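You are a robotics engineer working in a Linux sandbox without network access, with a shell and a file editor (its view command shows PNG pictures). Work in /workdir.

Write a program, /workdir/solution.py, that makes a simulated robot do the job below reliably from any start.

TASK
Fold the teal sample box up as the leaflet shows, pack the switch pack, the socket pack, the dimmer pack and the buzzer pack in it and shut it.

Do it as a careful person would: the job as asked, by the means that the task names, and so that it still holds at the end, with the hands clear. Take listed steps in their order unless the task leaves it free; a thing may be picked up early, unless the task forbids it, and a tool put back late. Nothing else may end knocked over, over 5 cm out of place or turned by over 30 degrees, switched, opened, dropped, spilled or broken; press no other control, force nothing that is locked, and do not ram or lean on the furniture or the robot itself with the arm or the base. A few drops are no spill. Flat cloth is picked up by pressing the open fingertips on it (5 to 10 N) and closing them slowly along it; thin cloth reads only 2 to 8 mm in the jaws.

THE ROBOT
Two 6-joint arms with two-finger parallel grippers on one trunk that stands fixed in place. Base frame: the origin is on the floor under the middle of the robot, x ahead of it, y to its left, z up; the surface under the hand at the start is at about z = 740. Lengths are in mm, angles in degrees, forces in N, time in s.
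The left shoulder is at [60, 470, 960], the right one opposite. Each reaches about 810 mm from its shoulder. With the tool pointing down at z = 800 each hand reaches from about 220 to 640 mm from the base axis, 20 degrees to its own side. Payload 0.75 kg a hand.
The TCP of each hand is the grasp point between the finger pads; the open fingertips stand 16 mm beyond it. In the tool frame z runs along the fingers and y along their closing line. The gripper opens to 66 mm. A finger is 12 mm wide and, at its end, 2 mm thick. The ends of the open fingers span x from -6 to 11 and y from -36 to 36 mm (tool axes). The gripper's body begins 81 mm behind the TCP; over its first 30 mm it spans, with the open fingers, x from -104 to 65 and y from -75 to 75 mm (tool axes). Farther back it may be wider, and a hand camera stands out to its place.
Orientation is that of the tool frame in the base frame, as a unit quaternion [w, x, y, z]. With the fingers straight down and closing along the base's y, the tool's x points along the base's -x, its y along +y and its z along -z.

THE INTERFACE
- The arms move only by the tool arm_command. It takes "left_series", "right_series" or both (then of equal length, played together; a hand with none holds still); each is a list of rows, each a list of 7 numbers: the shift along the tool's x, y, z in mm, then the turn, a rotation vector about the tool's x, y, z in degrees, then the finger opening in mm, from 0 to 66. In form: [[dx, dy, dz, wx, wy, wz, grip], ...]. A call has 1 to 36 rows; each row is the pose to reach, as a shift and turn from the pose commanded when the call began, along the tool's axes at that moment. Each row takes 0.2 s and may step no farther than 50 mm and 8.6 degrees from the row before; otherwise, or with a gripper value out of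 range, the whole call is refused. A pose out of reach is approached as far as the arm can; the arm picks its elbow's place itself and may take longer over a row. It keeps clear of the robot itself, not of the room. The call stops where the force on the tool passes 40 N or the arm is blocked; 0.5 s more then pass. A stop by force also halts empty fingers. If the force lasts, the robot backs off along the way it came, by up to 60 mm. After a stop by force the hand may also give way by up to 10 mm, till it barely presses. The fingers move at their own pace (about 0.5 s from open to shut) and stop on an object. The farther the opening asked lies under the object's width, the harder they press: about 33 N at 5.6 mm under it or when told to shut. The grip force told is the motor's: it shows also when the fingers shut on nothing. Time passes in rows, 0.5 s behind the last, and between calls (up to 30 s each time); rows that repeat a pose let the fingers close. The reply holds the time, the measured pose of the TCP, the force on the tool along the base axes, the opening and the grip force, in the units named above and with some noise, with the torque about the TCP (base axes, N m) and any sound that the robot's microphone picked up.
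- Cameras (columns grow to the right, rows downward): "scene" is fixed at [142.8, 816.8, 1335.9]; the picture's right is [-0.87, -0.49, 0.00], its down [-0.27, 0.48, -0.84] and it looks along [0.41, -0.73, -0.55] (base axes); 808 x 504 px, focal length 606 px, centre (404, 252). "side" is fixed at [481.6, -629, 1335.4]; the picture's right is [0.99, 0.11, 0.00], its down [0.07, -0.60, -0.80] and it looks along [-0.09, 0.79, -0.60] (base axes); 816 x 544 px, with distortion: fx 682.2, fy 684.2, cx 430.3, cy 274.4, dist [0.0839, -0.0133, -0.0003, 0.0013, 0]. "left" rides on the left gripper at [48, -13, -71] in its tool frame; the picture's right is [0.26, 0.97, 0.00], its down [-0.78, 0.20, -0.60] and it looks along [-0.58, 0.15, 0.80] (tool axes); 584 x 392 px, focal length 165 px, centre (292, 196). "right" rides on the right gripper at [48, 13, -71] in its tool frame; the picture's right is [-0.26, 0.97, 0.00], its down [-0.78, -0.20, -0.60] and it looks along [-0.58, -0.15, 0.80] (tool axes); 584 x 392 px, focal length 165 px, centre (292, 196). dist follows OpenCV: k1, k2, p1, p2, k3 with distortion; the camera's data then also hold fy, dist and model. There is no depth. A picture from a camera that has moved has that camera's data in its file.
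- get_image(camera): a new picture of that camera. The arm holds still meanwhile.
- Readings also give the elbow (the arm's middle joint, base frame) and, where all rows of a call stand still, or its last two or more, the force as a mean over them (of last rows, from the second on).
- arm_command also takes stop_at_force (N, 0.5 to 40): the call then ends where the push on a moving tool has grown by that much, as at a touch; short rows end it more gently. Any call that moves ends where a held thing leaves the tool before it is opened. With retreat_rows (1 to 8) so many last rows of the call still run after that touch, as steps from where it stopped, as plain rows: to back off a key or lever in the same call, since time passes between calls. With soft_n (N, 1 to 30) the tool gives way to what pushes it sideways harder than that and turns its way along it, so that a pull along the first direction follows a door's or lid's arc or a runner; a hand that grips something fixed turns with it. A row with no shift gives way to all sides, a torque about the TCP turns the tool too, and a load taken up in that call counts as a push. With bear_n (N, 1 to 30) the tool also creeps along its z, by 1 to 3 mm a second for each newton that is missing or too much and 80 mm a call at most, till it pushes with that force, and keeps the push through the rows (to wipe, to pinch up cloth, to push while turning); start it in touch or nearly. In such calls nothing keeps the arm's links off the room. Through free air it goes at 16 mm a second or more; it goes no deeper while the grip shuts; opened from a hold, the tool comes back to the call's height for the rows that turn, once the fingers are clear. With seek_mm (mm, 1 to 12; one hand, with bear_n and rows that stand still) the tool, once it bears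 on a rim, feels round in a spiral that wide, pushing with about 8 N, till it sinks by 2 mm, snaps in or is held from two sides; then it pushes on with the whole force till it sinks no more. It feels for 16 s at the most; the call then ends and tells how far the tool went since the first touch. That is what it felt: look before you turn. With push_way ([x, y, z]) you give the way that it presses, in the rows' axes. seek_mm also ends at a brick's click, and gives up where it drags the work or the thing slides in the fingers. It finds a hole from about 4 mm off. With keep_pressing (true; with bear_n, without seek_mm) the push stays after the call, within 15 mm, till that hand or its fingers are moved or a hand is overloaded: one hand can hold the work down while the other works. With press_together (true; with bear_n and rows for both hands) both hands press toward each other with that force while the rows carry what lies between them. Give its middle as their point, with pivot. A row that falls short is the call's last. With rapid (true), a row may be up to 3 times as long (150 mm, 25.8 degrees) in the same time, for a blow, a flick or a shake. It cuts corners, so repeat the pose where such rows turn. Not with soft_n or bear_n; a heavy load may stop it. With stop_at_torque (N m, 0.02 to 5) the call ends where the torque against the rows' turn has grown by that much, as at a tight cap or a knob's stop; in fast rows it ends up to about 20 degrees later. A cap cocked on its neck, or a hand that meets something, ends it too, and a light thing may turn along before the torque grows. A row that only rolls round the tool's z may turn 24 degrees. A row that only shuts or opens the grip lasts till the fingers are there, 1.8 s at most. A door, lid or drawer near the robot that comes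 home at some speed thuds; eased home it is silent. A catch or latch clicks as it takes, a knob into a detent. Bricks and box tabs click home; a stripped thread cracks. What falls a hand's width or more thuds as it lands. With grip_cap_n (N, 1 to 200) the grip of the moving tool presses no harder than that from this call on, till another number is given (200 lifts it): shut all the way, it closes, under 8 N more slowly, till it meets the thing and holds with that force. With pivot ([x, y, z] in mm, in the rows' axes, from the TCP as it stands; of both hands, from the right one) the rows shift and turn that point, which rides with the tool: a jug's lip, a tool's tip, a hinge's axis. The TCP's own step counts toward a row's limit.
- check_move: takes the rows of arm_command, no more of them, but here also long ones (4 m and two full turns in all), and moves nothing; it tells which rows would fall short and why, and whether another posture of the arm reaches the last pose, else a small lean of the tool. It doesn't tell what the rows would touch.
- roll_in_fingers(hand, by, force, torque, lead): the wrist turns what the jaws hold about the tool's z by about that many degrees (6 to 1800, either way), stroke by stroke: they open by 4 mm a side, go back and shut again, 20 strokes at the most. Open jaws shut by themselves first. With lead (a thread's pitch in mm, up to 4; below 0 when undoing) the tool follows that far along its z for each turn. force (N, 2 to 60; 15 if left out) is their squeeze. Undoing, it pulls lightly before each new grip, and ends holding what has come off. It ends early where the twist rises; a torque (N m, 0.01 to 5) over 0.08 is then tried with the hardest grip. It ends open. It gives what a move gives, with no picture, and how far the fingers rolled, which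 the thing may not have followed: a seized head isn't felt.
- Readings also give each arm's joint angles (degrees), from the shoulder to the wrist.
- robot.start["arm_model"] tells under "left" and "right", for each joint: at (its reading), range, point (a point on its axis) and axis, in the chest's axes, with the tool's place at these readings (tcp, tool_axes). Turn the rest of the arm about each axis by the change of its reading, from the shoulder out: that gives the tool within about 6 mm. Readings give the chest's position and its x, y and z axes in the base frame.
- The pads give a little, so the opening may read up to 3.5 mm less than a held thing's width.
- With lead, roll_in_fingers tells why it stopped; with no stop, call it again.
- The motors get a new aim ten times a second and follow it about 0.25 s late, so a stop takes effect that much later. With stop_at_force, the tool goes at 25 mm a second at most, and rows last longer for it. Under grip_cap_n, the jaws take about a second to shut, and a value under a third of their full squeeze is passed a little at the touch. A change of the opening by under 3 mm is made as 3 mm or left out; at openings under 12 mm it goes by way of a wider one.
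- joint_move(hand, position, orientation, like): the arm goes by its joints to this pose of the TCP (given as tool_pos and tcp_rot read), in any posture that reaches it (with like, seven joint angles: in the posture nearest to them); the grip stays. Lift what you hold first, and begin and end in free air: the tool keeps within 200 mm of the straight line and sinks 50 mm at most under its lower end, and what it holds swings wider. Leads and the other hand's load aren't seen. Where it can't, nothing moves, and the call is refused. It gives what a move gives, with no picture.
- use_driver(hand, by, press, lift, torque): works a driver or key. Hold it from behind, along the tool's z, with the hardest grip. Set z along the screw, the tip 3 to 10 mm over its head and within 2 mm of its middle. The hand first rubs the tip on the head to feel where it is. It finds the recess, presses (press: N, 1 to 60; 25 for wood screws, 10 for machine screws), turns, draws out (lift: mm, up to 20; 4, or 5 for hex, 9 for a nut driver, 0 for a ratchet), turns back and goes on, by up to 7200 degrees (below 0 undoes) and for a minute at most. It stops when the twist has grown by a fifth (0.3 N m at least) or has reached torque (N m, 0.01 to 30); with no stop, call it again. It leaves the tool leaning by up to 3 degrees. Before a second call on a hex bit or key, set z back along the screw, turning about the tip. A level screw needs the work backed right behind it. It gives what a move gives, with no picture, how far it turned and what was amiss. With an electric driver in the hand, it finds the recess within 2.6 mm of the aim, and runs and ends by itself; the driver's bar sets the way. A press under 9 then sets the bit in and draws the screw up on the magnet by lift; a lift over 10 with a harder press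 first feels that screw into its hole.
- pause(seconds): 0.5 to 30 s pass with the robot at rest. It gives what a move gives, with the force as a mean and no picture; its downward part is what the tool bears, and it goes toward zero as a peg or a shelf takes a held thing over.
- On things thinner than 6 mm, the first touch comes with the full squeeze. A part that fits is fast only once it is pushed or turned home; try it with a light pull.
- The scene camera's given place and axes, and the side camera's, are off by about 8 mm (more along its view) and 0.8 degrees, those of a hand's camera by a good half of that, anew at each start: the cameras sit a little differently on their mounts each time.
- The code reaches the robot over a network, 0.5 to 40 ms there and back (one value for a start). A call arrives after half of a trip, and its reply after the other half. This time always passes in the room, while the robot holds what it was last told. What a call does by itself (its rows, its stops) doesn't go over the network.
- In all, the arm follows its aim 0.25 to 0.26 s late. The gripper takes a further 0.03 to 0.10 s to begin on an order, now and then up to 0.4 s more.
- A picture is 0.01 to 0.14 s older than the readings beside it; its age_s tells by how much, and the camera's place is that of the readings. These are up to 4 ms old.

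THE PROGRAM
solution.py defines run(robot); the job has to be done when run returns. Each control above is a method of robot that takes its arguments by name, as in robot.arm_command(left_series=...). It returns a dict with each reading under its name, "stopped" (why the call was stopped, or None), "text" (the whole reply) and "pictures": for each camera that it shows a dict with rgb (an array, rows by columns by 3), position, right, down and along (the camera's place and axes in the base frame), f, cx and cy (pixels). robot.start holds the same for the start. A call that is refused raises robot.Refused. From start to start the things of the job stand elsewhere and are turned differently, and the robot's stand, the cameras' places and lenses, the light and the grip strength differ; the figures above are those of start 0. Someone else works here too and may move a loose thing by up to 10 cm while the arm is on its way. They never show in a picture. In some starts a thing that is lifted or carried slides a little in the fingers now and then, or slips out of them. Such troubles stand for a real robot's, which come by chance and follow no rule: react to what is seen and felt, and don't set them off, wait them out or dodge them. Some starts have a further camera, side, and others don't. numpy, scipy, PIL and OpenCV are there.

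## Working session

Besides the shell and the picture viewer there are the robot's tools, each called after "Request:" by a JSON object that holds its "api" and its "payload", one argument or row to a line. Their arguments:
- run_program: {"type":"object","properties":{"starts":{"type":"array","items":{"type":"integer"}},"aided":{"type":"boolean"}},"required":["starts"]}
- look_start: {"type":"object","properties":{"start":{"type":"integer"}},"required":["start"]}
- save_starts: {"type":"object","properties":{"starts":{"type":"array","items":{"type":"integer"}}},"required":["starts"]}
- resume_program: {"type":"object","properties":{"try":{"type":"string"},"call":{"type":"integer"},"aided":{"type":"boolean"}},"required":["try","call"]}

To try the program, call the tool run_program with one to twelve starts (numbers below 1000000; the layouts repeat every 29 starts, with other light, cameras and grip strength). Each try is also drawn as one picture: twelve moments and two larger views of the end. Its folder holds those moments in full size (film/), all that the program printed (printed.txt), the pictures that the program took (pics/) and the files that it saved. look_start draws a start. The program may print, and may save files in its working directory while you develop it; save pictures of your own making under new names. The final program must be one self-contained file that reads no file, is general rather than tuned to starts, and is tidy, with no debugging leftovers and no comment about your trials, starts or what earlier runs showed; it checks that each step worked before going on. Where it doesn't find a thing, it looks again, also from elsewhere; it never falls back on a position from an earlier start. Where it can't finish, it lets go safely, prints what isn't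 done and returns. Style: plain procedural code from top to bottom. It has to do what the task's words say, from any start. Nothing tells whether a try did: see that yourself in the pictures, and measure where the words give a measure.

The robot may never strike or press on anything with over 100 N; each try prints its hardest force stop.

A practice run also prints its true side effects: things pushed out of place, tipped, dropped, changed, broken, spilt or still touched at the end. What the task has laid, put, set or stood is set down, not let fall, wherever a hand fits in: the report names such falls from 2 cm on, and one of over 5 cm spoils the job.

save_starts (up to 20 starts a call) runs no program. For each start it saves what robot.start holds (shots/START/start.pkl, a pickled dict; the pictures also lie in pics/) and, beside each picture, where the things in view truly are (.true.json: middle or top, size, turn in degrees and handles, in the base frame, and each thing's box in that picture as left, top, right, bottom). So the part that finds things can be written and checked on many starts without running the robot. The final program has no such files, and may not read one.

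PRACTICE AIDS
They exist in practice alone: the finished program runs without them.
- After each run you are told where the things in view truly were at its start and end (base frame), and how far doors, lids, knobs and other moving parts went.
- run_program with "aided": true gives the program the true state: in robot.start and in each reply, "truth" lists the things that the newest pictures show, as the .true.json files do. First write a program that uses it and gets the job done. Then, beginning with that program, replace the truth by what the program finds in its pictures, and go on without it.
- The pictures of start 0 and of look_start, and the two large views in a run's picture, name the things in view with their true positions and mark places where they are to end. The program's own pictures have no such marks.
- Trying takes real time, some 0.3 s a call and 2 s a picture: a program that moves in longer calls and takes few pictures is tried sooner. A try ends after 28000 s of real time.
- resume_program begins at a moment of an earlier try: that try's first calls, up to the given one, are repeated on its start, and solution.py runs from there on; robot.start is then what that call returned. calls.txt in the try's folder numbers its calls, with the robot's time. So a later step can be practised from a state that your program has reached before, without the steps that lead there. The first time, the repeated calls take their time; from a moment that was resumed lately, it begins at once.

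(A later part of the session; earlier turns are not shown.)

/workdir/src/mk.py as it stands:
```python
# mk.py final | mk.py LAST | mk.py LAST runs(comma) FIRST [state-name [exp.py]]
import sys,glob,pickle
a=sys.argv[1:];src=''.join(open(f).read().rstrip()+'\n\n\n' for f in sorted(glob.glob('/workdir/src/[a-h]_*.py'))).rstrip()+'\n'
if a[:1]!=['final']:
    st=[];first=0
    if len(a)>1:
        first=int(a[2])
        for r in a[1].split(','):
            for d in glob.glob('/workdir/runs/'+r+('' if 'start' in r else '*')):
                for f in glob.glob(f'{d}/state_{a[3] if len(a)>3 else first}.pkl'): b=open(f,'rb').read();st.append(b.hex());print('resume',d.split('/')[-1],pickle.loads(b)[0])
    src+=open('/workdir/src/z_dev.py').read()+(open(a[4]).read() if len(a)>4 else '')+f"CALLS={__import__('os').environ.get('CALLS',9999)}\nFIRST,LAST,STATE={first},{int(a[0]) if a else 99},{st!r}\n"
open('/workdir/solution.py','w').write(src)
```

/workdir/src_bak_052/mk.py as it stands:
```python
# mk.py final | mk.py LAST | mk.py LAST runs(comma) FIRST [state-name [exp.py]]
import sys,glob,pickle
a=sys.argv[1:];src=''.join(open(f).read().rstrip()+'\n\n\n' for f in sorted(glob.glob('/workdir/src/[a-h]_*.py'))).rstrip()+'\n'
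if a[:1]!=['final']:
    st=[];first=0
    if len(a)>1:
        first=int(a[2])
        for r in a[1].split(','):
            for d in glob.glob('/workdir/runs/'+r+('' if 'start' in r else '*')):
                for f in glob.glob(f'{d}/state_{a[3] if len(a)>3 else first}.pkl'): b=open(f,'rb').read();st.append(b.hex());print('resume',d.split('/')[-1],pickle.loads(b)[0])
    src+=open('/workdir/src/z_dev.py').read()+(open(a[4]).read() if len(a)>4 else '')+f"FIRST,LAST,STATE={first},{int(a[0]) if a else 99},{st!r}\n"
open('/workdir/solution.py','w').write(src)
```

```bash
cd /workdir/src; cat g_skill.py
```

```text
# ---------------------------------------------------------------- making room

def on_box(pose):
    return placed_pose(pose, S["box"])


def come_to(hand, pose):
    """Bring a hand to a pose over the box and look. False if the box has been moved meanwhile."""
    spot, goal, now = S["box"], on_box(pose), wanted(hand)
    if norm(goal[0] - now[0]) > 50 or norm(log_rot(goal[1] @ now[1].T)) > 25:
        travel(hand, goal)
        see_box(hand)
    return apart(spot, S["box"]) < 20


def pinch(hand, pose, thickest, force):
    """Come down with open jaws and shut them on card. Whether they hold some."""
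    go(hand, [on_box(pose)], grip_cap_n=force)
    settle(hand, 1.5)
    go(hand, [on_box(shifted(pose, 0, 0))], hold=4, touching=True)
    return 0.8 < width(hand) < thickest


def carry(name, hand, grip, goal, floor=0):
    """Take a pack to a spot on the table or on the box's floor. False if it has to be planned anew."""
    spot, size = S["packs"][name], PACK[grip[0] // 90 % 2]
    rest(OTHER[hand])
    travel(hand, placed_pose(pack_pose(grip, 62), spot))
    view = look(hand)
    found = find_pack(view, name)
    if found is None:
        look_for_pack(name)
        return False
    seen = S["packs"][name] = np.r_[found[1][:2], spot[2] + wrap(2 * (found[1][2] - spot[2])) / 2]
    if norm((seen - spot)[:2]) > 20 or abs(seen[2] - spot[2]) > 20:
        return False
    go(hand, [placed_pose(pack_pose(grip, height), seen) for height in (40, 26)], grip_cap_n=12)
    settle(hand)
    go(hand, [placed_pose(pack_pose(grip), seen)])
    reached = norm(tip_of(measured(hand)) - tip_of(wanted(hand))) < 6
    if reached:
        go(hand, [placed_pose(pack_pose(grip, 0, -15), seen)], hold=4, touching=True)
    if not reached or abs(width(hand) - size) > 5:
        go(hand, [placed_pose(pack_pose(grip, height), seen) for height in (0, 0, 0, 62)])
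        return False
    p, R, _ = pack_pose(grip)
    S[hand]["cargo"] = (grid((-.5, 0, .5), (-.5, 0, .5), [0]) * PACK - p) @ R
    del S["packs"][name]
    high = 68 if floor else 12
    held = go(hand, [placed_pose(pack_pose(grip, 14, -15), seen)], carrying=True) and travel(
        hand, placed_pose(pack_pose(grip, high, -15), goal), carrying=True)
    S[hand]["cargo"] = np.zeros((0, 3))
    if abs(width(hand) - size) > 5:
        S["packs"][name] = np.r_[tip_of(measured(hand))[:2], 0]
        go(hand, [shifted(wanted(hand), 50 * EZ, 66)])
        return None
    if not held:
        travel(hand, placed_pose(pack_pose(grip, high, -15), goal), carrying=True)
    go(hand, [placed_pose(pack_pose(grip, floor + 7, -15), goal)], carrying=True)
    go(hand, [placed_pose(pack_pose(grip, floor, -15), goal)], push=-3 * EZ, step=4, carrying=True)
    go(hand, [placed_pose(pack_pose(grip, floor, 8), goal)], hold=2, touching=True)
    go(hand, [placed_pose(pack_pose(grip, height, 8), goal) for height in (floor + 25, 70)])
    S["packs"][name] = np.array(goal)
    return True


def put_aside(name, avoided):
    """Move a pack out of the way of these points."""
    for _ in range(5):
        spots = free_spots(name, avoided)
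        price = norm((spots - S["packs"][name])[:, :2]) / 40 + np.clip(260 - norm((spots - S["box"])[:, :2]), 0, 99) / 10
        move = best_carry(name, spots, TABLE_GRIPS, price)
        if move is None:
            break
        done = carry(name, *move)
        if done:
            return
        if done is None:
            look_for_pack(name)
    raise GiveUp(f"the {name} is in the way and cannot be moved")


def slide_box(struck, legs):
    """Slide the box by a wall along these legs, after clearing the packs from its way."""
    let_up()
    for name in struck:
        put_aside(name, placed_at_each(card_points(S["angles"])[::2], np.concatenate(legs)[::2]).reshape(-1, 3))
    for leg in legs:
        hand, way = wall_grip(leg)
        rest(OTHER[hand])
        if not come_to(hand, wall_pose(way, 36, 65)):
            return
        go(hand, [on_box(wall_pose(way, 36, 50))])
        if pinch(hand, wall_pose(way, 36), 12, 25):
            go(hand, [placed_pose(wall_pose(way), spot) for spot in leg[1:]], step=16, turn=4.5, touching=True)
            tip, R, _ = measured(hand)
            yaw = log_rot(R @ wall_pose(way)[1].T)[2]
            S["box"] = np.r_[(tip - rot(2, yaw) @ wall_pose(way)[0])[:2], yaw]
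        go(hand, [on_box(wall_pose(way, 30, height)) for height in (0, 0, 0, 45, 75)])
        see_box(hand)


def make_room(steps, needed=1):
    """Slide the box, if it has a wall to be taken by, till the first so many of these steps have room."""
    for least in (ROOMY - 3, ENOUGH, ENOUGH, ENOUGH):
        if roomy_steps(steps[:needed], S["box"], least)[0] == needed:
            return
        route = max(S["angles"][name] for name in SIDES) > 65 and not S["angles"]["floor"] > 10 and better_spot(steps)
        if not route or apart(route[1][-1][-1], S["box"]) < 8:
            return
        slide_box(*route)


def plan_for(step):
    """The hand, its way and the other hand's way for a step. Packs that are in the way are put aside."""
    if S["plan"] is None or S["plan"][0] != step or apart(S["plan"][1], S["box"]) > 20:
        make_room(WORK[WORK.index(step):WORK.index("roll") + 1] or WORK[WORK.index(step):])
        for _ in range(4):
            way = best_way(step, S["box"], S["packs"])
            tight = way or best_way(step, S["box"], (), 0)
            if tight is None:
                raise GiveUp(f"no hand reaches the box for the {step}")
            balls = stroke_balls(step, *tight[2:])
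            gaps = {name: (pack_distance(balls, spot) - RADII[:balls.shape[1]]).min()
                    for name, spot in S["packs"].items()}
            if way or min(gaps.values(), default=0) >= 0:
                break
            let_up()
            put_aside(min(gaps, key=gaps.get), balls.reshape(-1, 3))
        S["plan"] = step, S["box"], tight[2:]
    hand, way, helper = S["plan"][2]
    if S["holding"] != (OTHER[hand], helper):
        let_up()
    if helper is None:
        rest(OTHER[hand])
    return hand, way, helper


def hold_down(hand, way, pose_at, force):
    """Let a hand press the box on the table; pose_at gives its pose at a height. False if the box has been moved."""
    if S["holding"] != (hand, way):
        if not come_to(hand, pose_at(75)):
            return False
        go(hand, [on_box(pose_at(60)), on_box(pose_at(5))])
        settle(hand, 1.5)
    if not np.any(S[hand]["load"]):
        go(hand, [on_box(pose_at(1))], push=-force * EZ)
    S["holding"] = hand, way
    return True


def make_way(hand, helper_pose):
    """Send the working hand away if it is where the helping hand has to go."""
    if not is_holding(OTHER[hand]):
        poses = stacked([on_box(helper_pose), on_box(shifted(helper_pose, 75 * EZ))])
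        if ball_gap(arm_balls(OTHER[hand], *poses), arm_balls(hand, *wanted(hand))) < 15:
            rest(hand)


# ---------------------------------------------------------------- folding

# For each lever-folded panel: how far a stroke goes, the rest angle wanted and the least one.
LEVERED = {"left side": (136, 81, 72), "right side": (136, 81, 72), "inner wall": (112, 50, 42),
           "left wing": (172, 94, 90), "right wing": (172, 94, 90), "flap": (135, 68, 55)}


def lever(name, hand, way, start, end):
    """One stroke: a fingertip pins the card beside the crease while the other lifts the panel's edge over it."""
    inset, rows = lever_stroke(name, start, end)
    out = rot(2, S["box"][2]) @ PANELS[name][2]
    hard = rows[-1][0] > 95 or (name == "inner wall" and start >= 12)

    def pose(height, tilt, opening, squeeze=0, back=0):
        return on_box(lever_pose(name, way, inset + back, height, tilt, opening, squeeze))

    _, tilt, gap = rows[0]
    edge, span = LENGTH[name] * sin(start), min(66, gap + 5) if start < 12 else 66
    spare = min(60 - LENGTH[name] * cos(start) - 1.5 * sin(start) - inset, 0)
    go(hand, [pose(edge + 14, tilt, span, back=spare * (start > 20))], grip_cap_n=14 if hard else 8, step=35)
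    if start > 20:
        settle(hand, 1.5)
        go(hand, [pose(edge - 8, tilt, span, back=spare)])
    for _ in range(3):
        go(hand, [pose(7, tilt, span)], hold=1)
        settle(hand)
        go(hand, [pose(4, tilt, span, back=0.5)], push=-10 * EZ)
        go(hand, [pose(4, tilt, gap, 5)], push=-10 * EZ - 2 * out, hold=2)
        if start >= 8 or -4 < width(hand) - gap < 2.5:
            break
        go(hand, [pose(8, tilt, width(hand))])
        tilt += 0.7 * np.sign(width(hand) - gap)
    rows = rows[:0:-4][::-1]
    go(hand, [pose(4, *row[1:], 4) for row in rows], push=-(16 if hard else 14) * EZ - 3 * out)
    reached = atan(measured(hand)[1][:, 2] @ out, -measured(hand)[1][2, 2]), width(hand)
    rows = [row for row in rows if row[1] < reached[0] + 4 and row[2] > reached[1] - 8] or rows[:1]
    back = [row for row in rows[::-2] if row[0] > 0.55 * rows[-1][0] + 3] or rows[-1:]
    go(hand, [pose(4, *row[1:]) for row in back], push=-8 * EZ)
    angle, tilt, gap = back[-1]
    wide = min(66, gap + 10)
    go(hand, [pose(8, tilt, gap, -2), pose(9, tilt, wide), pose(9 + 10 * cos(tilt), tilt, wide, back=10 * sin(tilt)),
              pose(LENGTH[name] * sin(angle) + 12, 0, 66), pose(90, 0, 66)])
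    return rows[-1][0]


def fold_panel(name):
    """Lever a panel over, stroke by stroke, till it rests far enough up."""
    (end, goal, least), idle = LEVERED[name], 0
    for _ in range(12):
        start = S["angles"][name]
        if start >= goal or (idle > 1 and start >= least) or idle > 3:
            break
        hand, way, _ = plan_for(name)
        if not come_to(hand, lever_pose(name, way, lever_stroke(name, start, end)[0], 90, 0, 66)):
            continue
        start = max(S["angles"][name], 0)
        expected = max(start, rest_after(lever(name, hand, way, start, min(end, 135) if start < 55 else end)))
        S["angles"][name] = (start + expected) / 2
        see_box(hand, {name: max(6, (expected - start) / 3)})
        idle += S["angles"][name] < start + 1.5
    if S["angles"][name] < least:
        raise GiveUp(f"the {name} does not stay up")


def fold_sides():
    ways = {name: best_way(name, S["box"], (), 0) for name in SIDES}
    for name in sorted(SIDES, key=lambda name: -ways[name][1] if ways[name] and ways[name][1] < ROOMY else (
            -ROOMY if ways[name] else 99)):
        fold_panel(name)


def fold_ear(name):
    """Pinch an ear and turn it far enough in that it rests square to its side."""
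    side, goal = PANELS[name][0], 86 if "back" in name else 83
    for attempt in range(6):
        if S["angles"][name] >= goal - 2 * attempt + 2:
            return
        hand, way, helper = plan_for(name)
        make_way(hand, press_pose(helper))
        if not hold_down(OTHER[hand], helper, lambda height: press_pose(helper, height), 14):
            continue
        if not come_to(hand, ear_pose(name, way, S["angles"][name], 36, 65)):
            continue
        start, leaning = S["angles"][name], PANELS[side][2] * 27 / np.tan(np.radians(S["angles"][side]))
        go(hand, [on_box(shifted(ear_pose(name, way, start, 36, 45), leaning))])
        angle = start
        if pinch(hand, shifted(ear_pose(name, way, start, 36), leaning), 5, 30):
            turned = go(hand, [on_box(ear_pose(name, way, a)) for a in np.arange(start, 173, 6)], hold=1, touching=True)
            angle = 88 if turned else np.clip(ear_angle(name, hand, way), start, 88)
            go(hand, [on_box(ear_pose(name, way, a)) for a in np.linspace(ear_angle(name, hand, way), angle, 12)],
               touching=True)
        go(hand, [on_box(ear_pose(name, way, angle, *row)) for row in ((12, 0), (20, 0), (22, 45), (36, 70))])
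        S["angles"][name] = angle * 0.95
        see_box(hand, {name: 8})
    raise GiveUp(f"the {name} does not stay in")


def ear_angle(name, hand, way):
    """How far the hand that pinches an ear has turned it."""
    angles = np.arange(0, 175, 2)
    return angles[np.argmin([norm(log_rot(on_box(ear_pose(name, way, a))[1] @ measured(hand)[1].T)) for a in angles])]


def lift_front(hand, way):
    """Get the outer fingertip under the root of the inner wall, and crease the front wall by lifting that."""
    inward, poses = rot(2, S["box"][2]) @ EY, [on_box(lift_pose(way, *point)) for point in LIFT]
    go(hand, [shifted(poses[0], 55 * EZ), poses[0]], grip_cap_n=30)
    settle(hand, 1.2)
    go(hand, poses[1:2], touching=True)
    go(hand, poses[1:2], push=4 * inward, hold=1)
    go(hand, poses[2:5], push=5 * inward + 1.5 * EZ, step=5)
    go(hand, poses[5:], push=2 * inward, step=10, hold=1)
    go(hand, [on_box(lift_pose(way, *point)) for point in ((-88, 41), (-105, 37), (-128, 34), (-132, 90))], step=10)


def roll_over(hand, way):
    """Stand the front wall up, and take the inner wall over the ears and down inside. Whether it has gone down."""
    go(hand, [on_box(roll_pose(way, *row)) for row in STAND_UP[:2]], grip_cap_n=30)
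    settle(hand, 1.5)
    go(hand, [on_box(roll_pose(way, *row)) for row in STAND_UP[2:]], touching=True, step=12)
    for attempt in range(3):
        down = [on_box(shifted(roll_pose(way, *row), -2 * attempt * EY)) for row in ROLL_DOWN]
        if bear(hand, down, 11 + 3 * attempt) is not None:
            return True
        go(hand, [shifted(down[0], 8 * EZ)], touching=True)
    return False


def squeeze_shut(hand, way):
    """Squeeze the inner wall to the front wall till its tabs stand over their slots. Whether they do."""
    for height in (35, 42, 46):
        go(hand, [on_box(front_pose(way, -65.5, height, 0))], push=-2 * EZ, hold=9, grip_cap_n=200)
        if width(hand) < 9.8:
            return width(hand) > 5
        go(hand, [on_box(roll_pose(way, -50, z, 0, -73)) for z in (height, height, height + 7)], touching=True)
    return False


def seat_tabs(hand, way):
    """While one hand holds the rolled wall together, the other presses on its top till the tabs click home."""
    other, helper = OTHER[hand], best_way("seat", S["box"], (), -6, (hand, way))
    if helper is None:
        return
    let_up()
    go(hand, [wanted(hand)], push=-12 * EZ, grip_cap_n=15)
    S["holding"] = hand, way
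    S["angles"].update(ROLLED, **{"wall top": 60, "inner wall": 120})
    travel(other, on_box(seat_pose(helper[4], 40)))
    see_box(other)
    for aside in (0, 3, -3, 6, 0):
        go(other, [on_box(seat_pose(helper[4], 7, aside))])
        settle(other, 1.2)
        for force in (10, 18, 25):
            if S["clicks"] < 2:
                go(other, [on_box(seat_pose(helper[4], 0, aside))], push=-force * EZ, hold=1)
        go(other, [on_box(seat_pose(helper[4], 7, aside))])
        if S["clicks"]:
            break
    go(other, [on_box(seat_pose(helper[4], 45))])
    rest(other)
    S["holding"] = None


def roll_front():
    """Stand the front wall up, roll the inner wall over the ears and seat its tabs."""
    for _ in range(9):
        if S["angles"]["front wall"] < 8:
            fold_panel("inner wall")
        hand, way, helper = plan_for("roll")
        make_way(hand, press_pose(helper))
        if not hold_down(OTHER[hand], helper, lambda height: press_pose(helper, height), 16):
            continue
        if not come_to(hand, lift_pose(way, -168, 85)):
            continue
        if S["angles"]["front wall"] < 25:
            lift_front(hand, way)
            see_box(hand, {"front wall": 8}, [{"front wall": angle} for angle in (0, 28, 44)])
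            continue
        S["clicks"] = 0
        if roll_over(hand, way) and squeeze_shut(hand, way):
            seat_tabs(hand, way)
        p, R, _ = measured(hand)
        go(hand, [(p, R, S[hand]["opening"])], touching=True)
        go(hand, [(p + height * EZ, R, 56) for height in (0, 0, 0, 0, 0, 40, 75)])
        if S["clicks"]:
            S["angles"].update(ROLLED)
        see_box(hand, guesses=[ROLLED] + [{**dict.fromkeys(SIDES, 81), **dict(zip(FRONT, angles))} for angles in (
            (52, 32, 70), (50, 10, 58), (15, 5, 65)) if not S["clicks"]])
        if S["clicks"] and S["angles"]["front wall"] > 85:
            return
    raise GiveUp("the front wall's tabs do not click home")


def tip_tray(step, angles):
    """Take the tray by its front wall, and tip it about the back wall's crease through these angles."""
    for _ in range(4):
        hand, way, _ = plan_for(step)
        if not come_to(hand, tip_up_pose(way, S["angles"]["floor"], 34, 70)):
            continue
        start = S["angles"]["floor"]
        go(hand, [on_box(tip_up_pose(way, start, 34, 50))])
        held = pinch(hand, tip_up_pose(way, start, 34), 11, 200)
        if held:
            for end in angles:
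                arc = np.linspace(start, end, int(abs(end - start) / 4) + 2)[1:]
                go(hand, [on_box(shifted(tip_up_pose(way, a), -3 * EZ * (end > start))) for a in arc], touching=True)
                start = end
        go(hand, [on_box(tip_up_pose(way, start, 34, height)) for height in (0, 0, 0, 45, 75)])
        back = max(S["angles"]["back wall"], 33 * held)
        see_box(hand, guesses=[{"floor": 0, "back wall": back}] + [
            {"floor": a, "back wall": a} for a in (26, 34, 42) if start > 0])
        if held:
            return
    raise GiveUp("the tray cannot be tipped")


def fold_back_wall():
    """Crease the back wall by tipping the tray up, and leave the tray tipped so that the lid lies on the table."""
    make_room(["tip up", *LID_PARTS, "tip down"], 5)
    stay = roomy_steps(LID_PARTS, S["box"], ENOUGH)[0] == 3
    tip_tray("tip up", (96, 38 if stay else 0))
    if not stay:
        make_room(["tip down", *LID_PARTS], 4)
        tip_tray("tip down", (38,))
    if S["angles"]["back wall"] < 20:
        raise GiveUp("the back wall does not stay up")


def fold_lid_parts():
    for name in LID_PARTS:
        if S["angles"]["back wall"] - S["angles"]["floor"] > 12:
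            tip_tray("tip down", (38,))
        fold_panel(name)
    if S["angles"]["floor"] > 5:
        tip_tray("tip down", (0,))


# ---------------------------------------------------------------- packing and shutting

def lies_in_box(hand, name):
    """Whether the pack is seen on the box's floor."""
    found = find_pack(look(hand), name, CARD)
    return found is not None and (np.abs(unplaced(placed([0, 0, 0], found[1]), S["box"])[:2]) < [60, 45]).all()


def pack_in(name):
    """Put a pack in the box, by way of a spot on the table if no hand reaches both."""
    place = PACK_PLACES[list(PACK_COLOURS).index(name)]
    if len(S["loose"]) == len(PACK_COLOURS):
        make_room(["pack", "lid"], 2)
    for _ in range(8):
        goals = np.array([[*placed([*place, 0], S["box"])[:2], S["box"][2] + turn] for turn in (0, 180)])
        move, floor = best_carry(name, goals, BOX_GRIPS), CARD
        if move is None:
            spots = free_spots(name)
            onward = np.max([np.where(grip_scores(hand, BOX_GRIPS, goals, name).max(0) > 0,
                                      grip_scores(hand, BOX_GRIPS, spots, name), -99).max(1) for hand in HANDS], 0)
            move, floor = best_carry(name, spots[onward > 14], TABLE_GRIPS, -onward[onward > 14]), 0
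        if move is None:
            raise GiveUp(f"no hand reaches the {name}")
        done = carry(name, *move, floor)
        if done is None or (done and floor):
            if lies_in_box(move[0], name) or done:
                S["loose"].remove(name)
                del S["packs"][name]
                return
            look_for_pack(name)
    raise GiveUp(f"the {name} cannot be taken")


def bring_lid_down(hand, way, helper):
    """Swing the lid over, guide its flap in behind the front wall, press it home and come off it gently."""
    other, back, lid = OTHER[hand], S["angles"]["back wall"] - 9, max(S["angles"]["lid"] - 5, 0)
    go(hand, [on_box(shifted(lid_pose(way, back, lid), [0, 40, 0]))])
    go(hand, [on_box(lid_pose(way, a, lid)) for a in np.linspace(back, 90, 12)]
       + [on_box(lid_pose(way, 90, a)) for a in np.linspace(lid, 55, 11)], touching=True)
    S["holding"] = None
    go(other, [on_box(guide_pose(helper, *point)) for point in ((-69, 62), (-105, 85))])
    go(hand, [on_box(corner_pose(way, 37))], touching=True)
    go(other, [on_box(guide_pose(helper, -95, 80))])
    go(other, [on_box(guide_pose(helper, -48, 80))], touching=True)
    for tilt, point in ((33, (-50, 73)), (29, (-52, 66)), (25, (-53, 62))):
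        go(other, [on_box(guide_pose(helper, *point))], touching=True)
        go(hand, [on_box(corner_pose(way, tilt))], touching=True)
    go(other, [on_box(guide_pose(helper, *point)) for point in ((-100, 75), (-130, 110))])
    go(hand, [on_box(corner_pose(way, 13))], hold=2, touching=True)
    go(hand, [on_box(lid_top_pose(way, 51.5, 5))], hold=2, touching=True)
    go(hand, [on_box(lid_top_pose(way, z, 0)) for z in (53, 54.5, 56, 58, 61, 65, 70) for _ in range(2)], touching=True)
    go(hand, [on_box(lid_top_pose(way, 140, 0))])


def shut_lid():
    for _ in range(5):
        hand, way, helper = plan_for("lid")
        make_way(hand, guide_pose(helper, -66.5, 55))
        if not hold_down(OTHER[hand], helper, lambda height: guide_pose(helper, -66.5, 54.3 + height), 14):
            continue
        behind = lid_pose(way, S["angles"]["back wall"] - 9, max(S["angles"]["lid"] - 5, 0))
        if not come_to(hand, shifted(behind, [0, 40, 95])):
            continue
        bring_lid_down(hand, way, helper)
        S["angles"].update({"back wall": 88, "lid": 92, "flap": 88})
        see_box(hand, guesses=[{}] + [{"back wall": back, "lid": lid, "flap": 75}
                                      for back in (50, 65, 80) for lid in (45, 60)])
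        if S["angles"]["back wall"] + S["angles"]["lid"] > 174:
            return
    raise GiveUp("the lid does not stay shut")
```

```bash
cd /workdir/src; cat c_model.py; cat b_move.py; CALLS=170 python3 mk.py 6 050 6
```

```text
# ---------------------------------------------------------------- the box and the packs

CARD = 3.0
LENGTH = {"left side": 50.2, "right side": 50.2, "inner wall": 49, "left wing": 42, "right wing": 42, "flap": 42}
PACK = np.array([54.0, 42, 30])
PACK_COLOURS = {  # hue, the spread of the hue, least saturation
    "switch pack": (220, 17, .3), "socket pack": (25, 12, .3), "dimmer pack": (268, 26, .2), "buzzer pack": (0, 12, .3)}
PACK_PLACES = ([34.5, 26], [-34.5, 26], [34.5, -23], [-34.5, -23])


def both_sides(half):
    return half + [(-x, y) for x, y in half[::-1]]


def blank():
    """The flat blank: name -> (parent, a point on its crease, the way from there across it, its outline)."""
    panels = {
        "floor": (None, (0, 69), (0, -1), both_sides([(84, -69), (84, 69)])),
        "front wall": ("floor", (0, -69), (0, -1), both_sides([(85, -119), (85, -69)])),
        "wall top": ("front wall", (0, -119), (0, -1), both_sides([(81.5, -126), (81.5, -119)])),
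        "inner wall": ("wall top", (0, -126), (0, -1), both_sides([(78.5, -175), (81.5, -126)])),
        "back wall": ("floor", (0, 69), (0, 1), both_sides([(84, 69), (84, 119.4)])),
        "lid": ("back wall", (0, 119.4), (0, 1), both_sides([(79.7, 119.4), (79.7, 247)])),
        "flap": ("lid", (0, 247), (0, 1), both_sides([(75, 247), (63.1, 289)]))}
    ear = [(87.5, 65.7), (132.3, 65.7), (132.3, 102.8), (122.3, 123), (87.5, 123)]
    wing = [(79.7, 124.9), (88.2, 127.1), (95.8, 132), (103.2, 139.5), (112.4, 153), (121.7, 171.2), (121.7, 224.1),
            (79.7, 240.7)]
    for side, s in (("left ", -1), ("right ", 1)):
        panels[side + "side"] = ("floor", (84 * s, 0), (s, 0), [(x * s, y) for x, y in (
            (84, -65.7), (134.2, -65.7), (134.2, 65.7), (84, 65.7))])
        panels[side + "back ear"] = (side + "side", (0, 65.7), (0, 1), [(x * s, y) for x, y in ear])
        panels[side + "front ear"] = (side + "side", (0, -65.7), (0, -1),
                                      [(x * s, -y - 3.5 * (y > 70)) for x, y in ear])
        panels[side + "wing"] = ("lid", (79.7 * s, 197), (s, 0), [(x * s, y) for x, y in wing])
    return {name: (parent, np.r_[at, CARD / 2], np.r_[way, 0.0], hull(outline))
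            for name, (parent, at, way, outline) in panels.items()}


PANELS = blank()
NAMES = list(PANELS)
FLAT = dict.fromkeys(NAMES, 0.0)  # crease angles; that of the floor is its tilt about the back wall's crease


def folded(angles):
    """For each panel the rotation and the shift that take its points from the flat blank to the box frame."""
    moves = {None: (np.eye(3), np.zeros(3))}
    for name, (parent, at, way, _) in PANELS.items():
        R, t = moves[parent]
        turn = rot(0, angles[name] * way[1]) if way[1] else rot(1, -angles[name] * way[0])
        moves[name] = (R @ turn, t + R @ (at - turn @ at))
    return np.array([moves[name][0] for name in NAMES]), np.array([moves[name][1] for name in NAMES])


def rim_samples():
    """Points along all panels' edges: panel, point, outward direction, and whether the edge is a cut one."""
    rows = []
    for i, (name, (_, _, _, outline)) in enumerate(PANELS.items()):
        creases = [(at, way) for child, (parent, at, way, _) in PANELS.items() if parent and name in (child, parent)]
        for a, b in zip(outline, np.roll(outline, -1, 0)):
            length, along = norm(b - a), unit(b - a)
            cut = not any(max(abs((end - at[:2]) @ way[:2]) for end in (a, b)) < 0.5 for at, way in creases)
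            count = int((length - 4) / 5) + 1
            for p in a + along * (2 + (np.arange(count)[:, None] + .5) / count * (length - 4)):
                tab = name == "inner wall" and p[1] < -174 and 27 < abs(p[0]) < 64
                if length > 8 and not tab:
                    rows.append((i, np.r_[p, CARD / 2], [along[1], -along[0], 0], cut))
    return [np.array(column) for column in zip(*rows)]


def face_samples():
    """Points spread over all panels: panel and point."""
    points = grid(np.arange(-128, 129, 16), np.arange(-167, 289, 16), [CARD / 2])
    return [np.array(column) for column in zip(*[
        (i, p) for i, name in enumerate(NAMES) for p in points[beyond(PANELS[name][3], points) < -3]])]


def carried_by(name):
    """Whether each panel turns with the crease of this one."""
    def hangs(panel):
        return panel is not None and (panel == name or hangs(PANELS[panel][0]))
    return np.array([hangs(panel) for panel in NAMES])


RIM_PANEL, RIM_POINT, RIM_OUT, RIM_CUT = rim_samples()
FACE_PANEL, FACE_POINT = face_samples()
CARRIED = np.array([carried_by(name) for name in NAMES])


def bent(moves, panels, points):
    """Points of the flat blank in the box frame."""
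    return np.einsum("nij,nj->ni", moves[0][panels], points) + moves[1][panels]


def card_points(angles):
    """Points all over the card, in the box frame."""
    return bent(folded(angles), np.r_[RIM_PANEL[::2], FACE_PANEL], np.r_[RIM_POINT[::2], FACE_POINT])


def rest_after(angle):
    """Where a crease springs back to after it was folded this far."""
    return max(0.63 * angle - 11, 0)


# ---------------------------------------------------------------- hand poses for each step, in the box frame

def lever_pose(name, way, inset, height, tilt, opening, squeeze=0):
    """One fingertip stands inset from a panel's crease, and the hand tilts so that the other one comes over it."""
    roll, along = way
    _, at, out, _ = PANELS[name]
    point = at * [1, 1, 0] + along * np.cross(EZ, out) - inset * out + height * EZ
    z, y = out * sin(tilt) - EZ * cos(tilt), out * cos(tilt) + EZ * sin(tilt)
    return aim(point, z, -roll * y, opening, roll, squeeze)


def lever_stroke(name, start, end):
    """The inset and the rows (panel angle, tilt, opening) that fold a panel as far as one grip can."""
    length = LENGTH[name]
    inset = min((63.2 if start < 12 else 61) - length * cos(start) - sin(start) * (1.5 - .114 * length), length + 4)
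    if name == "inner wall":  # pinning the narrow wall top at first keeps its crease from taking the bend
        inset = min(inset, 4.5 if start < 12 else 36)
    along, tilt, bite, rows = np.linspace(1, length, 50), -133 / (length + inset) * (start < 8), None, []
    for angle in np.arange(start, end + 1):
        x = along * cos(angle) + 1.5 * sin(angle) + inset
        z = along * sin(angle) - 1.5 * cos(angle) - (1 if angle < 12 else 1.5)
        if bite is None:
            bite = max(0, z[-1] * cos(tilt) - x[-1] * sin(tilt))
        elif angle - tilt < 60:
            tilt = atan(z[-1], x[-1]) - np.degrees(np.arcsin(bite / np.hypot(x[-1], z[-1])))
        else:
            tilt += np.clip(min(40, atan(z[33], x[33])) - tilt, -2, 1)
        depth, across = z * cos(tilt) - x * sin(tilt), x * cos(tilt) + z * sin(tilt)
        rows.append((angle, tilt, (across - .114 * depth)[depth >= min(0, depth.max())].max() - 1))
        if tilt > 41 or (inset < length and across[-1] < 18):
            break
    return inset, rows


def press_pose(way, height=0):
    """Shut fingertips on a point, with the hand leaning toward an azimuth."""
    point, azimuth, lean, roll = way
    R = rot(2, azimuth) @ rot(1, lean) @ DOWN @ rot(2, roll)
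    return on_corner(aim(np.add(point, height * EZ), R[:, 2], R[:, 1], 0))


def ear_pose(name, way, angle, opening=0, height=0):
    """A pinch on an ear of an upright side."""
    roll, lean = way
    sx, sy = PANELS[PANELS[name][0]][2][0], PANELS[name][2][1]
    out, face = np.array([-sx * sin(angle), sy * cos(angle), 0]), np.array([sx * cos(angle), sy * sin(angle), 0])
    point = [sx * 85, sy * 65.7, 27 + height] + 42 * out
    return aim(point, out * sin(lean) - EZ * cos(lean), roll * face, opening)


def front_pose(way, y, z, lean, opening=0, finger=0, squeeze=0):
    """Jaws across the front wall, leaning outward; finger 1 is the inner one."""
    roll, x, sway = way
    R = rot(1, sway) @ rot(0, lean)
    return aim(np.array([x, y, z]), -R[:, 2], roll * R[:, 1], opening, roll * finger, squeeze)


def roll_pose(way, y, z, lean, outer):
    """The inner fingertip at y and z, and the outer one at its own y."""
    return front_pose(way, y, z, lean, (y - outer) / cos(lean), 1)


def lift_pose(way, y, z):
    """The outer fingertip at y and z, with the inner wall standing between the jaws."""
    return front_pose(way, y, z, 40, 60, -1)


# The ways that lift the front wall by its far end, that stand it up with the inner wall over the ears, and that take
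# the inner wall down inside. The front wall stays short of upright, so that the sides can close in and the ears sink.
LIFT = [(-168, 5), (-130, 4.5), (-128.5, 10), (-127, 18), (-122, 27), (-113, 34), (-100, 39), (-87, 41), (-76, 41)]
STAND_UP = [(-140, 120, 42, -170), (-140, 61, 42, -170), (-100, 63, 42, -130), (-70, 66, 42, -100), (-43, 66, 42, -73.5)]
ROLL_DOWN = [(-42, 57, 33, -73.5), (-43, 49, 24, -73.5), (-46, 41, 12, -73), (-50, 35, 0, -73)]


def seat_pose(way, height, aside=0):
    """Shut fingertips across the top of the rolled front wall."""
    roll, x, sway, lean = way
    R = rot(1, sway) @ rot(0, -lean)
    return aim(np.array([x, aside - 63, 55.5 + height]), -R[:, 2], roll * R[:, 0], 0)


def tip_up_pose(way, angle, opening=0, height=0):
    """A pinch on the front wall while the tray is tipped up about the back wall's crease."""
    p, R, _ = front_pose(way, -65.5, 16 + height, 0)
    at, turn = PANELS["floor"][1], rot(0, -angle)
    return at + turn @ (p - at), turn @ R, opening


def wall_pose(way, opening=0, height=0):
    """A pinch on an upright wall, to slide the box by."""
    name, along, roll, sway = way
    _, at, out, _ = PANELS[name]
    side = np.cross(EZ, out)
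    point = at * [1, 1, 0] + along * side + (18 + height) * EZ - out * (3.5 if name == "front wall" else -1)
    return aim(point, -side * sin(sway) - EZ * cos(sway), roll * out, opening)


def lid_pose(way, back, lid):
    """The front finger on the outside of the lid, with the back wall and the lid at these angles."""
    roll, x = way
    point = np.array([x, 69, CARD / 2]) + sum(length * np.array([0, cos(a), sin(a)]) for length, a in (
        (50.4, back), (110 - 0.95 * lid, back + lid), (2.5, back + lid - 90)))
    return aim(point, rot(0, -37) @ -EZ, roll * rot(0, -37) @ EY, 60, -roll)


def corner_pose(way, tilt):
    """The rear finger behind the back wall, and the front one tilted down on the lid."""
    roll, x = way
    return aim(np.array([x, 71.5, 38]), rot(0, -tilt) @ -EZ, roll * rot(0, -tilt) @ EY, 60, roll)


def lid_top_pose(way, height, tilt):
    """The front finger alone on top of the shut lid."""
    roll, x = way
    return aim(np.array([x, 14, height]), rot(0, -tilt) @ -EZ, roll * rot(0, -tilt) @ EY, 66, -roll)


def guide_pose(way, y, z):
    """The helping hand's fingertips, from the front: on top of the front wall, or before the lid's flap."""
    roll, azimuth = way
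    R = rot(2, azimuth) @ rot(1, 45) @ DOWN
    return aim(np.array([0, y, z]), R[:, 2], roll * R[:, 1], 24 * (azimuth == -90))


def pack_pose(way, height=0, spare=12):
    """A grip on a pack, in the pack's frame; turn 0 and 180 take it by its length."""
    turn, lean = way
    R = rot(2, turn + 90) @ rot(1, lean) @ DOWN
    point = (height + 12) * EZ + 8 * sin(lean) * (rot(2, turn + 90) @ -EX)
    return aim(point, R[:, 2], R[:, 1], max(PACK[turn // 90 % 2] + spare, 0))


# ---------------------------------------------------------------- moving

GIVE = 0.0573 / np.radians([200, 220, 220, 60, 100, 20])  # degrees that each joint yields to a load


def slack_at(q):
    """From how far to how far friction and the arm's weight leave each joint off its command."""
    shoulder = 0.86 + 1.1 * sin(q[1] + 11) + 0.83 * sin(q[1] + q[2])
    return np.array([[-.14, .1, -.1, -.17, -.27, -.22], [.14, shoulder, .8, .17, .27, .22]])


def joints_at(hand, q, p, R, doubt):
    """Joint angles near q, by about this doubt, that bring the tool to a pose."""
    p0, R0 = forward(hand, q)
    weights = 1 / np.repeat([0.12, 0.06], 3)
    J, miss = jacobian(hand, q) * weights[:, None], np.r_[p - p0, log_rot(R @ R0.T)]
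    return q + np.linalg.solve(J.T @ J + np.eye(6) / doubt ** 2, J.T @ (miss * weights))


def joint_reading(reply, hand):
    """The joint angles, made finer with the tool's pose that was read beside them."""
    R = Rotation.from_quat(np.roll(reply[hand + "_tcp_rot"], -1)).as_matrix()
    return joints_at(hand, np.delete(reply[hand + "_joint angles"], 2), reply[hand + "_tool_pos"], R, 0.035)


def rest_at(hand, q, sagged=True):
    S[hand].update(read=q, at=q, wanted=q, command=q - sagged * slack_at(q).mean(0), load=0)


def wanted(hand):
    """The pose that the hand was last sent to."""
    return *forward(hand, S[hand]["wanted"] + S[hand]["offset"]), S[hand]["opening"]


def measured(hand):
    return *forward(hand, S[hand]["read"] + S[hand]["offset"]), S["reply"][hand + "_width"]


def tip_of(pose, finger=0):
    return pose[0] + pose[1] @ (TIP + finger * pose[2] / 2 * EY)


def in_steps(hand, poses, step, turn):
    p, R, _ = wanted(hand)
    path = []
    for p1, R1, opening in poses:
        swing = log_rot(R.T @ R1)
        count = max(1, int(np.ceil(max(norm(p1 - p) / step, norm(swing) / turn) - 1e-6)))
        path += [(p + (p1 - p) * k, R @ exp_rot(swing * k), opening) for k in np.arange(1, count + 1) / count]
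        p, R = p1, R1
    return path


def rows_for(hand, path, push):
    """The rows that make the soft arm follow a path and push with a force, and the state that they end in."""
    arm = S[hand]
    p0, R0 = forward(hand, arm["command"])
    q, slack = arm["at"], np.clip(arm["at"] - arm["command"] + arm["load"], *slack_at(arm["at"]))
    rows, load = [], np.zeros(6)
    for p, R, opening in path:
        goal = np.clip(inverse(hand, p, R)[0] - arm["offset"], JOINT_LOW, JOINT_HIGH)
        low, high = slack_at(goal)
        slack, q = np.clip(slack - 12 * (goal - q) * (high - low), low, high), goal
        if push is not None:
            load = jacobian(hand, q, TIP)[:3].T @ push * GIVE
            slack = np.clip(slack - 4 * load * (high - low), low, high)
        p, R = forward(hand, q - slack + load)
        rows.append([*((p - p0) @ R0), *log_rot(R0.T @ R), float(np.clip(opening, 0, 66))])
    return np.array(rows), dict(wanted=q, at=q, command=q - slack + load, load=load, opening=rows[-1][6])


def go(hand, poses, push=None, hold=0, step=22, turn=5.5, touching=False, carrying=False, **options):
    """Move a hand through poses of the base frame. False if a force or, when carrying, a slip has ended the move."""
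    path = in_steps(hand, poses, step, turn)
    path += path[-1:] * hold
    arm, calls = S[hand], 0
    while path and calls < 12:
        rows, end = rows_for(hand, path[:30], push)
        jumps = np.diff(np.vstack([np.zeros(7), rows]), axis=0)
        parts = np.ceil(np.maximum(norm(jumps[:, :3]) / 46, norm(jumps[:, 3:6]) / 8.2) + 1e-9).astype(int)
        if parts.sum() > 36 and len(rows) > 1:
            count = max(1, (parts.cumsum() <= 36).sum())
            (rows, end), jumps, parts = rows_for(hand, path[:count], push), jumps[:count], parts[:count]
        series = [(row - jump * k / n * np.r_[np.ones(6), 0]).tolist()
                  for row, jump, n in zip(rows, jumps, parts) for k in range(n)[::-1]]
        reply = S["reply"] = S["robot"].arm_command(**{hand + "_series": series}, **options)
        S["clicks"] += len(re.findall(r"click", " ".join(re.findall(r"heard:.*", reply["text"]))))
        stop, calls, before = reply["stopped"] or "", calls + 1, arm["read"]
        for either in HANDS:
            S[either]["read"] = joint_reading(reply, either)
        if stop:
            reset = "measured one" in stop
            for either in HANDS if reset else [hand]:
                rest_at(either, S[either]["read"], sagged=not reset)
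            row = int(re.search(r"row (\d+)|$", stop)[1] or 1)
            arm["opening"] = series[min(row, len(series)) - 1][6]
            if carrying or "left the tool" not in stop:
                return False
            path = path[min((parts.cumsum() < row).sum(), len(path) - 1):]
            continue
        arm.update(end)
        if push is None and not touching:
            q, slack, (low, high) = arm["read"], end["wanted"] - end["command"], slack_at(end["wanted"])
            dragged = ((slack <= low + 1e-6) | (slack >= high - 1e-6)) & (np.abs(q - before) > 0.2)
            arm.update(at=q, command=np.where(dragged, end["command"] + 0.7 * np.clip(q - end["wanted"], -.5, .5),
                                              q - np.clip(q - end["command"], low, high)))
        path = path[len(rows):]
    return not path


def settle(hand, within=0.8):
    """Repeat the last pose till the fingertips are there."""
    for _ in range(3):
        if norm(tip_of(measured(hand)) - tip_of(wanted(hand))) < within:
            break
        go(hand, [wanted(hand)])


def bear(hand, poses, most):
    """Take the fingertips down through poses against a load of at most so much. Gives the load; None if they stick."""
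    push = -2 * EZ
    for pose in poses:
        for _ in range(5):
            go(hand, [pose], push=push, step=6)
            miss, J = tip_of(wanted(hand)) - tip_of(measured(hand)), jacobian(hand, S[hand]["read"], TIP)[:3]
            push = np.clip(push + 0.7 * np.linalg.solve(J * GIVE @ J.T, miss), [-5, -5, -most], [5, 5, 0])
            if miss[2] > -4.5:
                break
        else:
            return None
    return push


def width(hand):
    return S["reply"][hand + "_width"]


resume 050_start6 266
resume 050_start22 303
resume 050_start1 308
resume 050_start16 281
```

Request:
{"api": "resume_program", "payload": {
  "try": "050_start16",
  "call": 281,
  "aided": true
}}

```text
start 16: the program ran to its end; ended at 742 s after 170 calls; force stops 0; side effects: kit front is still touched; kit inner is still touched; kit right side is still touched; picture: runs/055_start16/film.png
truly, at the start (base frame, mm): teal sample box middle [423.0, 178.0, 741.0], turned 14.0 degrees; switch pack middle [312.0, -122.0, 755.0], turned -141.0 degrees; teal sample box inside top [422.0, 179.0, 743.0], turned 14.0 degrees; socket pack middle [529.0, -322.0, 755.0], turned -31.0 degrees; dimmer pack middle [405.0, -119.0, 755.0], turned 99.0 degrees; buzzer pack middle [434.0, -339.0, 755.0], turned 89.0 degrees; teal sample box left front ear middle [340.0, 59.0, 741.0], turned to -0.0 degrees (shut 90.0, open 0.0); teal sample box left side middle [317.0, 151.0, 741.0], turned to -0.0 degrees (shut 90.0, open 0.0); teal sample box front wall middle [446.0, 86.0, 741.0], turned to -0.0 degrees (shut 90.0, open 0.0); teal sample box left back ear middle [294.0, 242.0, 741.0], turned to 0.0 degrees (shut 90.0, open 0.0); teal sample box wall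 top middle [453.0, 59.0, 741.0], turned to -0.0 degrees (shut 90.0, open 0.0); teal sample box inner wall middle [460.0, 32.0, 741.0], turned to -0.0 degrees (shut 90.0, open 0.0); teal sample box back wall middle [399.0, 269.0, 741.0], turned to -0.0 degrees (shut 90.0, open 0.0); teal sample box left lid wing middle [282.0, 334.0, 741.0], turned to 0.0 degrees (shut 90.0, open 0.0); teal sample box right front ear middle [552.0, 113.0, 741.0], turned to -0.0 degrees (shut 90.0, open 0.0); teal sample box right side middle [528.0, 205.0, 741.0], turned to -0.0 degrees (shut 90.0, open 0.0)
truly, at the end (base frame, mm): teal sample box middle [339.0, 152.0, 741.0], turned 31.0 degrees; switch pack middle [312.0, -122.0, 755.0], turned -141.0 degrees; teal sample box inside top [338.0, 154.0, 743.0], turned 31.0 degrees; socket pack middle [529.0, -322.0, 755.0], turned -31.0 degrees; dimmer pack middle [405.0, -119.0, 755.0], turned 99.0 degrees; buzzer pack middle [434.0, -339.0, 755.0], turned 89.0 degrees; teal sample box inner wall middle [371.0, 98.0, 770.0], turned to 118.8 degrees (shut 90.0, open 0.0); teal sample box wall top middle [372.0, 96.0, 793.0], turned to 60.8 degrees (shut 90.0, open 0.0); teal sample box front wall middle [374.0, 93.0, 767.0], turned to 90.5 degrees (shut 90.0, open 0.0); teal sample box right side middle [412.0, 196.0, 767.0], turned to 88.0 degrees (shut 90.0, open 0.0); teal sample box right front ear middle [420.0, 124.0, 768.0], turned to 90.0 degrees (shut 90.0, open 0.0); teal sample box left front ear middle [324.0, 67.0, 768.0], turned to 90.0 degrees (shut 90.0, open 0.0); teal sample box right back ear middle [353.0, 239.0, 767.0], turned to 87.4 degrees (shut 90.0, open 0.0); teal sample box left side middle [266.0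, 109.0, 767.0], turned to 88.0 degrees (shut 90.0, open 0.0); teal sample box left back ear middle [255.0, 181.0, 767.0], turned to 87.5 degrees (shut 90.0, open 0.0); teal sample box back wall middle [290.0, 233.0, 741.0], turned to -0.0 degrees (shut 90.0, open 0.0)
truly, parts that move: teal sample box left front ear turns from 90 (shut) to 0 (open) degrees: -0 at the start, -0 to 109.3 on the way, 90 at the end; teal sample box left side turns from 90 (shut) to 0 (open) degrees: -0 at the start, -0 to 88 on the way, 88 at the end; teal sample box front wall turns from 90 (shut) to 0 (open) degrees: -0 at the start, -0.6 to 90.6 on the way, 90.5 at the end; teal sample box left back ear turns from 90 (shut) to 0 (open) degrees: 0 at the start, 0 to 87.8 on the way, 87.5 at the end; teal sample box wall top turns from 90 (shut) to 0 (open) degrees: -0 at the start, -0 to 60.9 on the way, 60.8 at the end; teal sample box inner wall turns from 90 (shut) to 0 (open) degrees: -0 at the start, -0 to 124.7 on the way, 118.8 at the end; teal sample box back wall turns from 90 (shut) to 0 (open) degrees: -0 at the start, -0.8 to 0.3 on the way, -0 at the end; teal sample box left lid wing turns from 90 (shut) to 0 (open) degrees: 0 at the start, 0 to 0 on the way, 0 at the end
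CRASH KeyError('call limit') [('go', 2023), ('go', 297), ('f', 2018)]
cpu 11 LS=88 RS=88 LF=90 RF=90 LB=88 RB=87 FW=90 WT=61 IW=119 BW=-0
```

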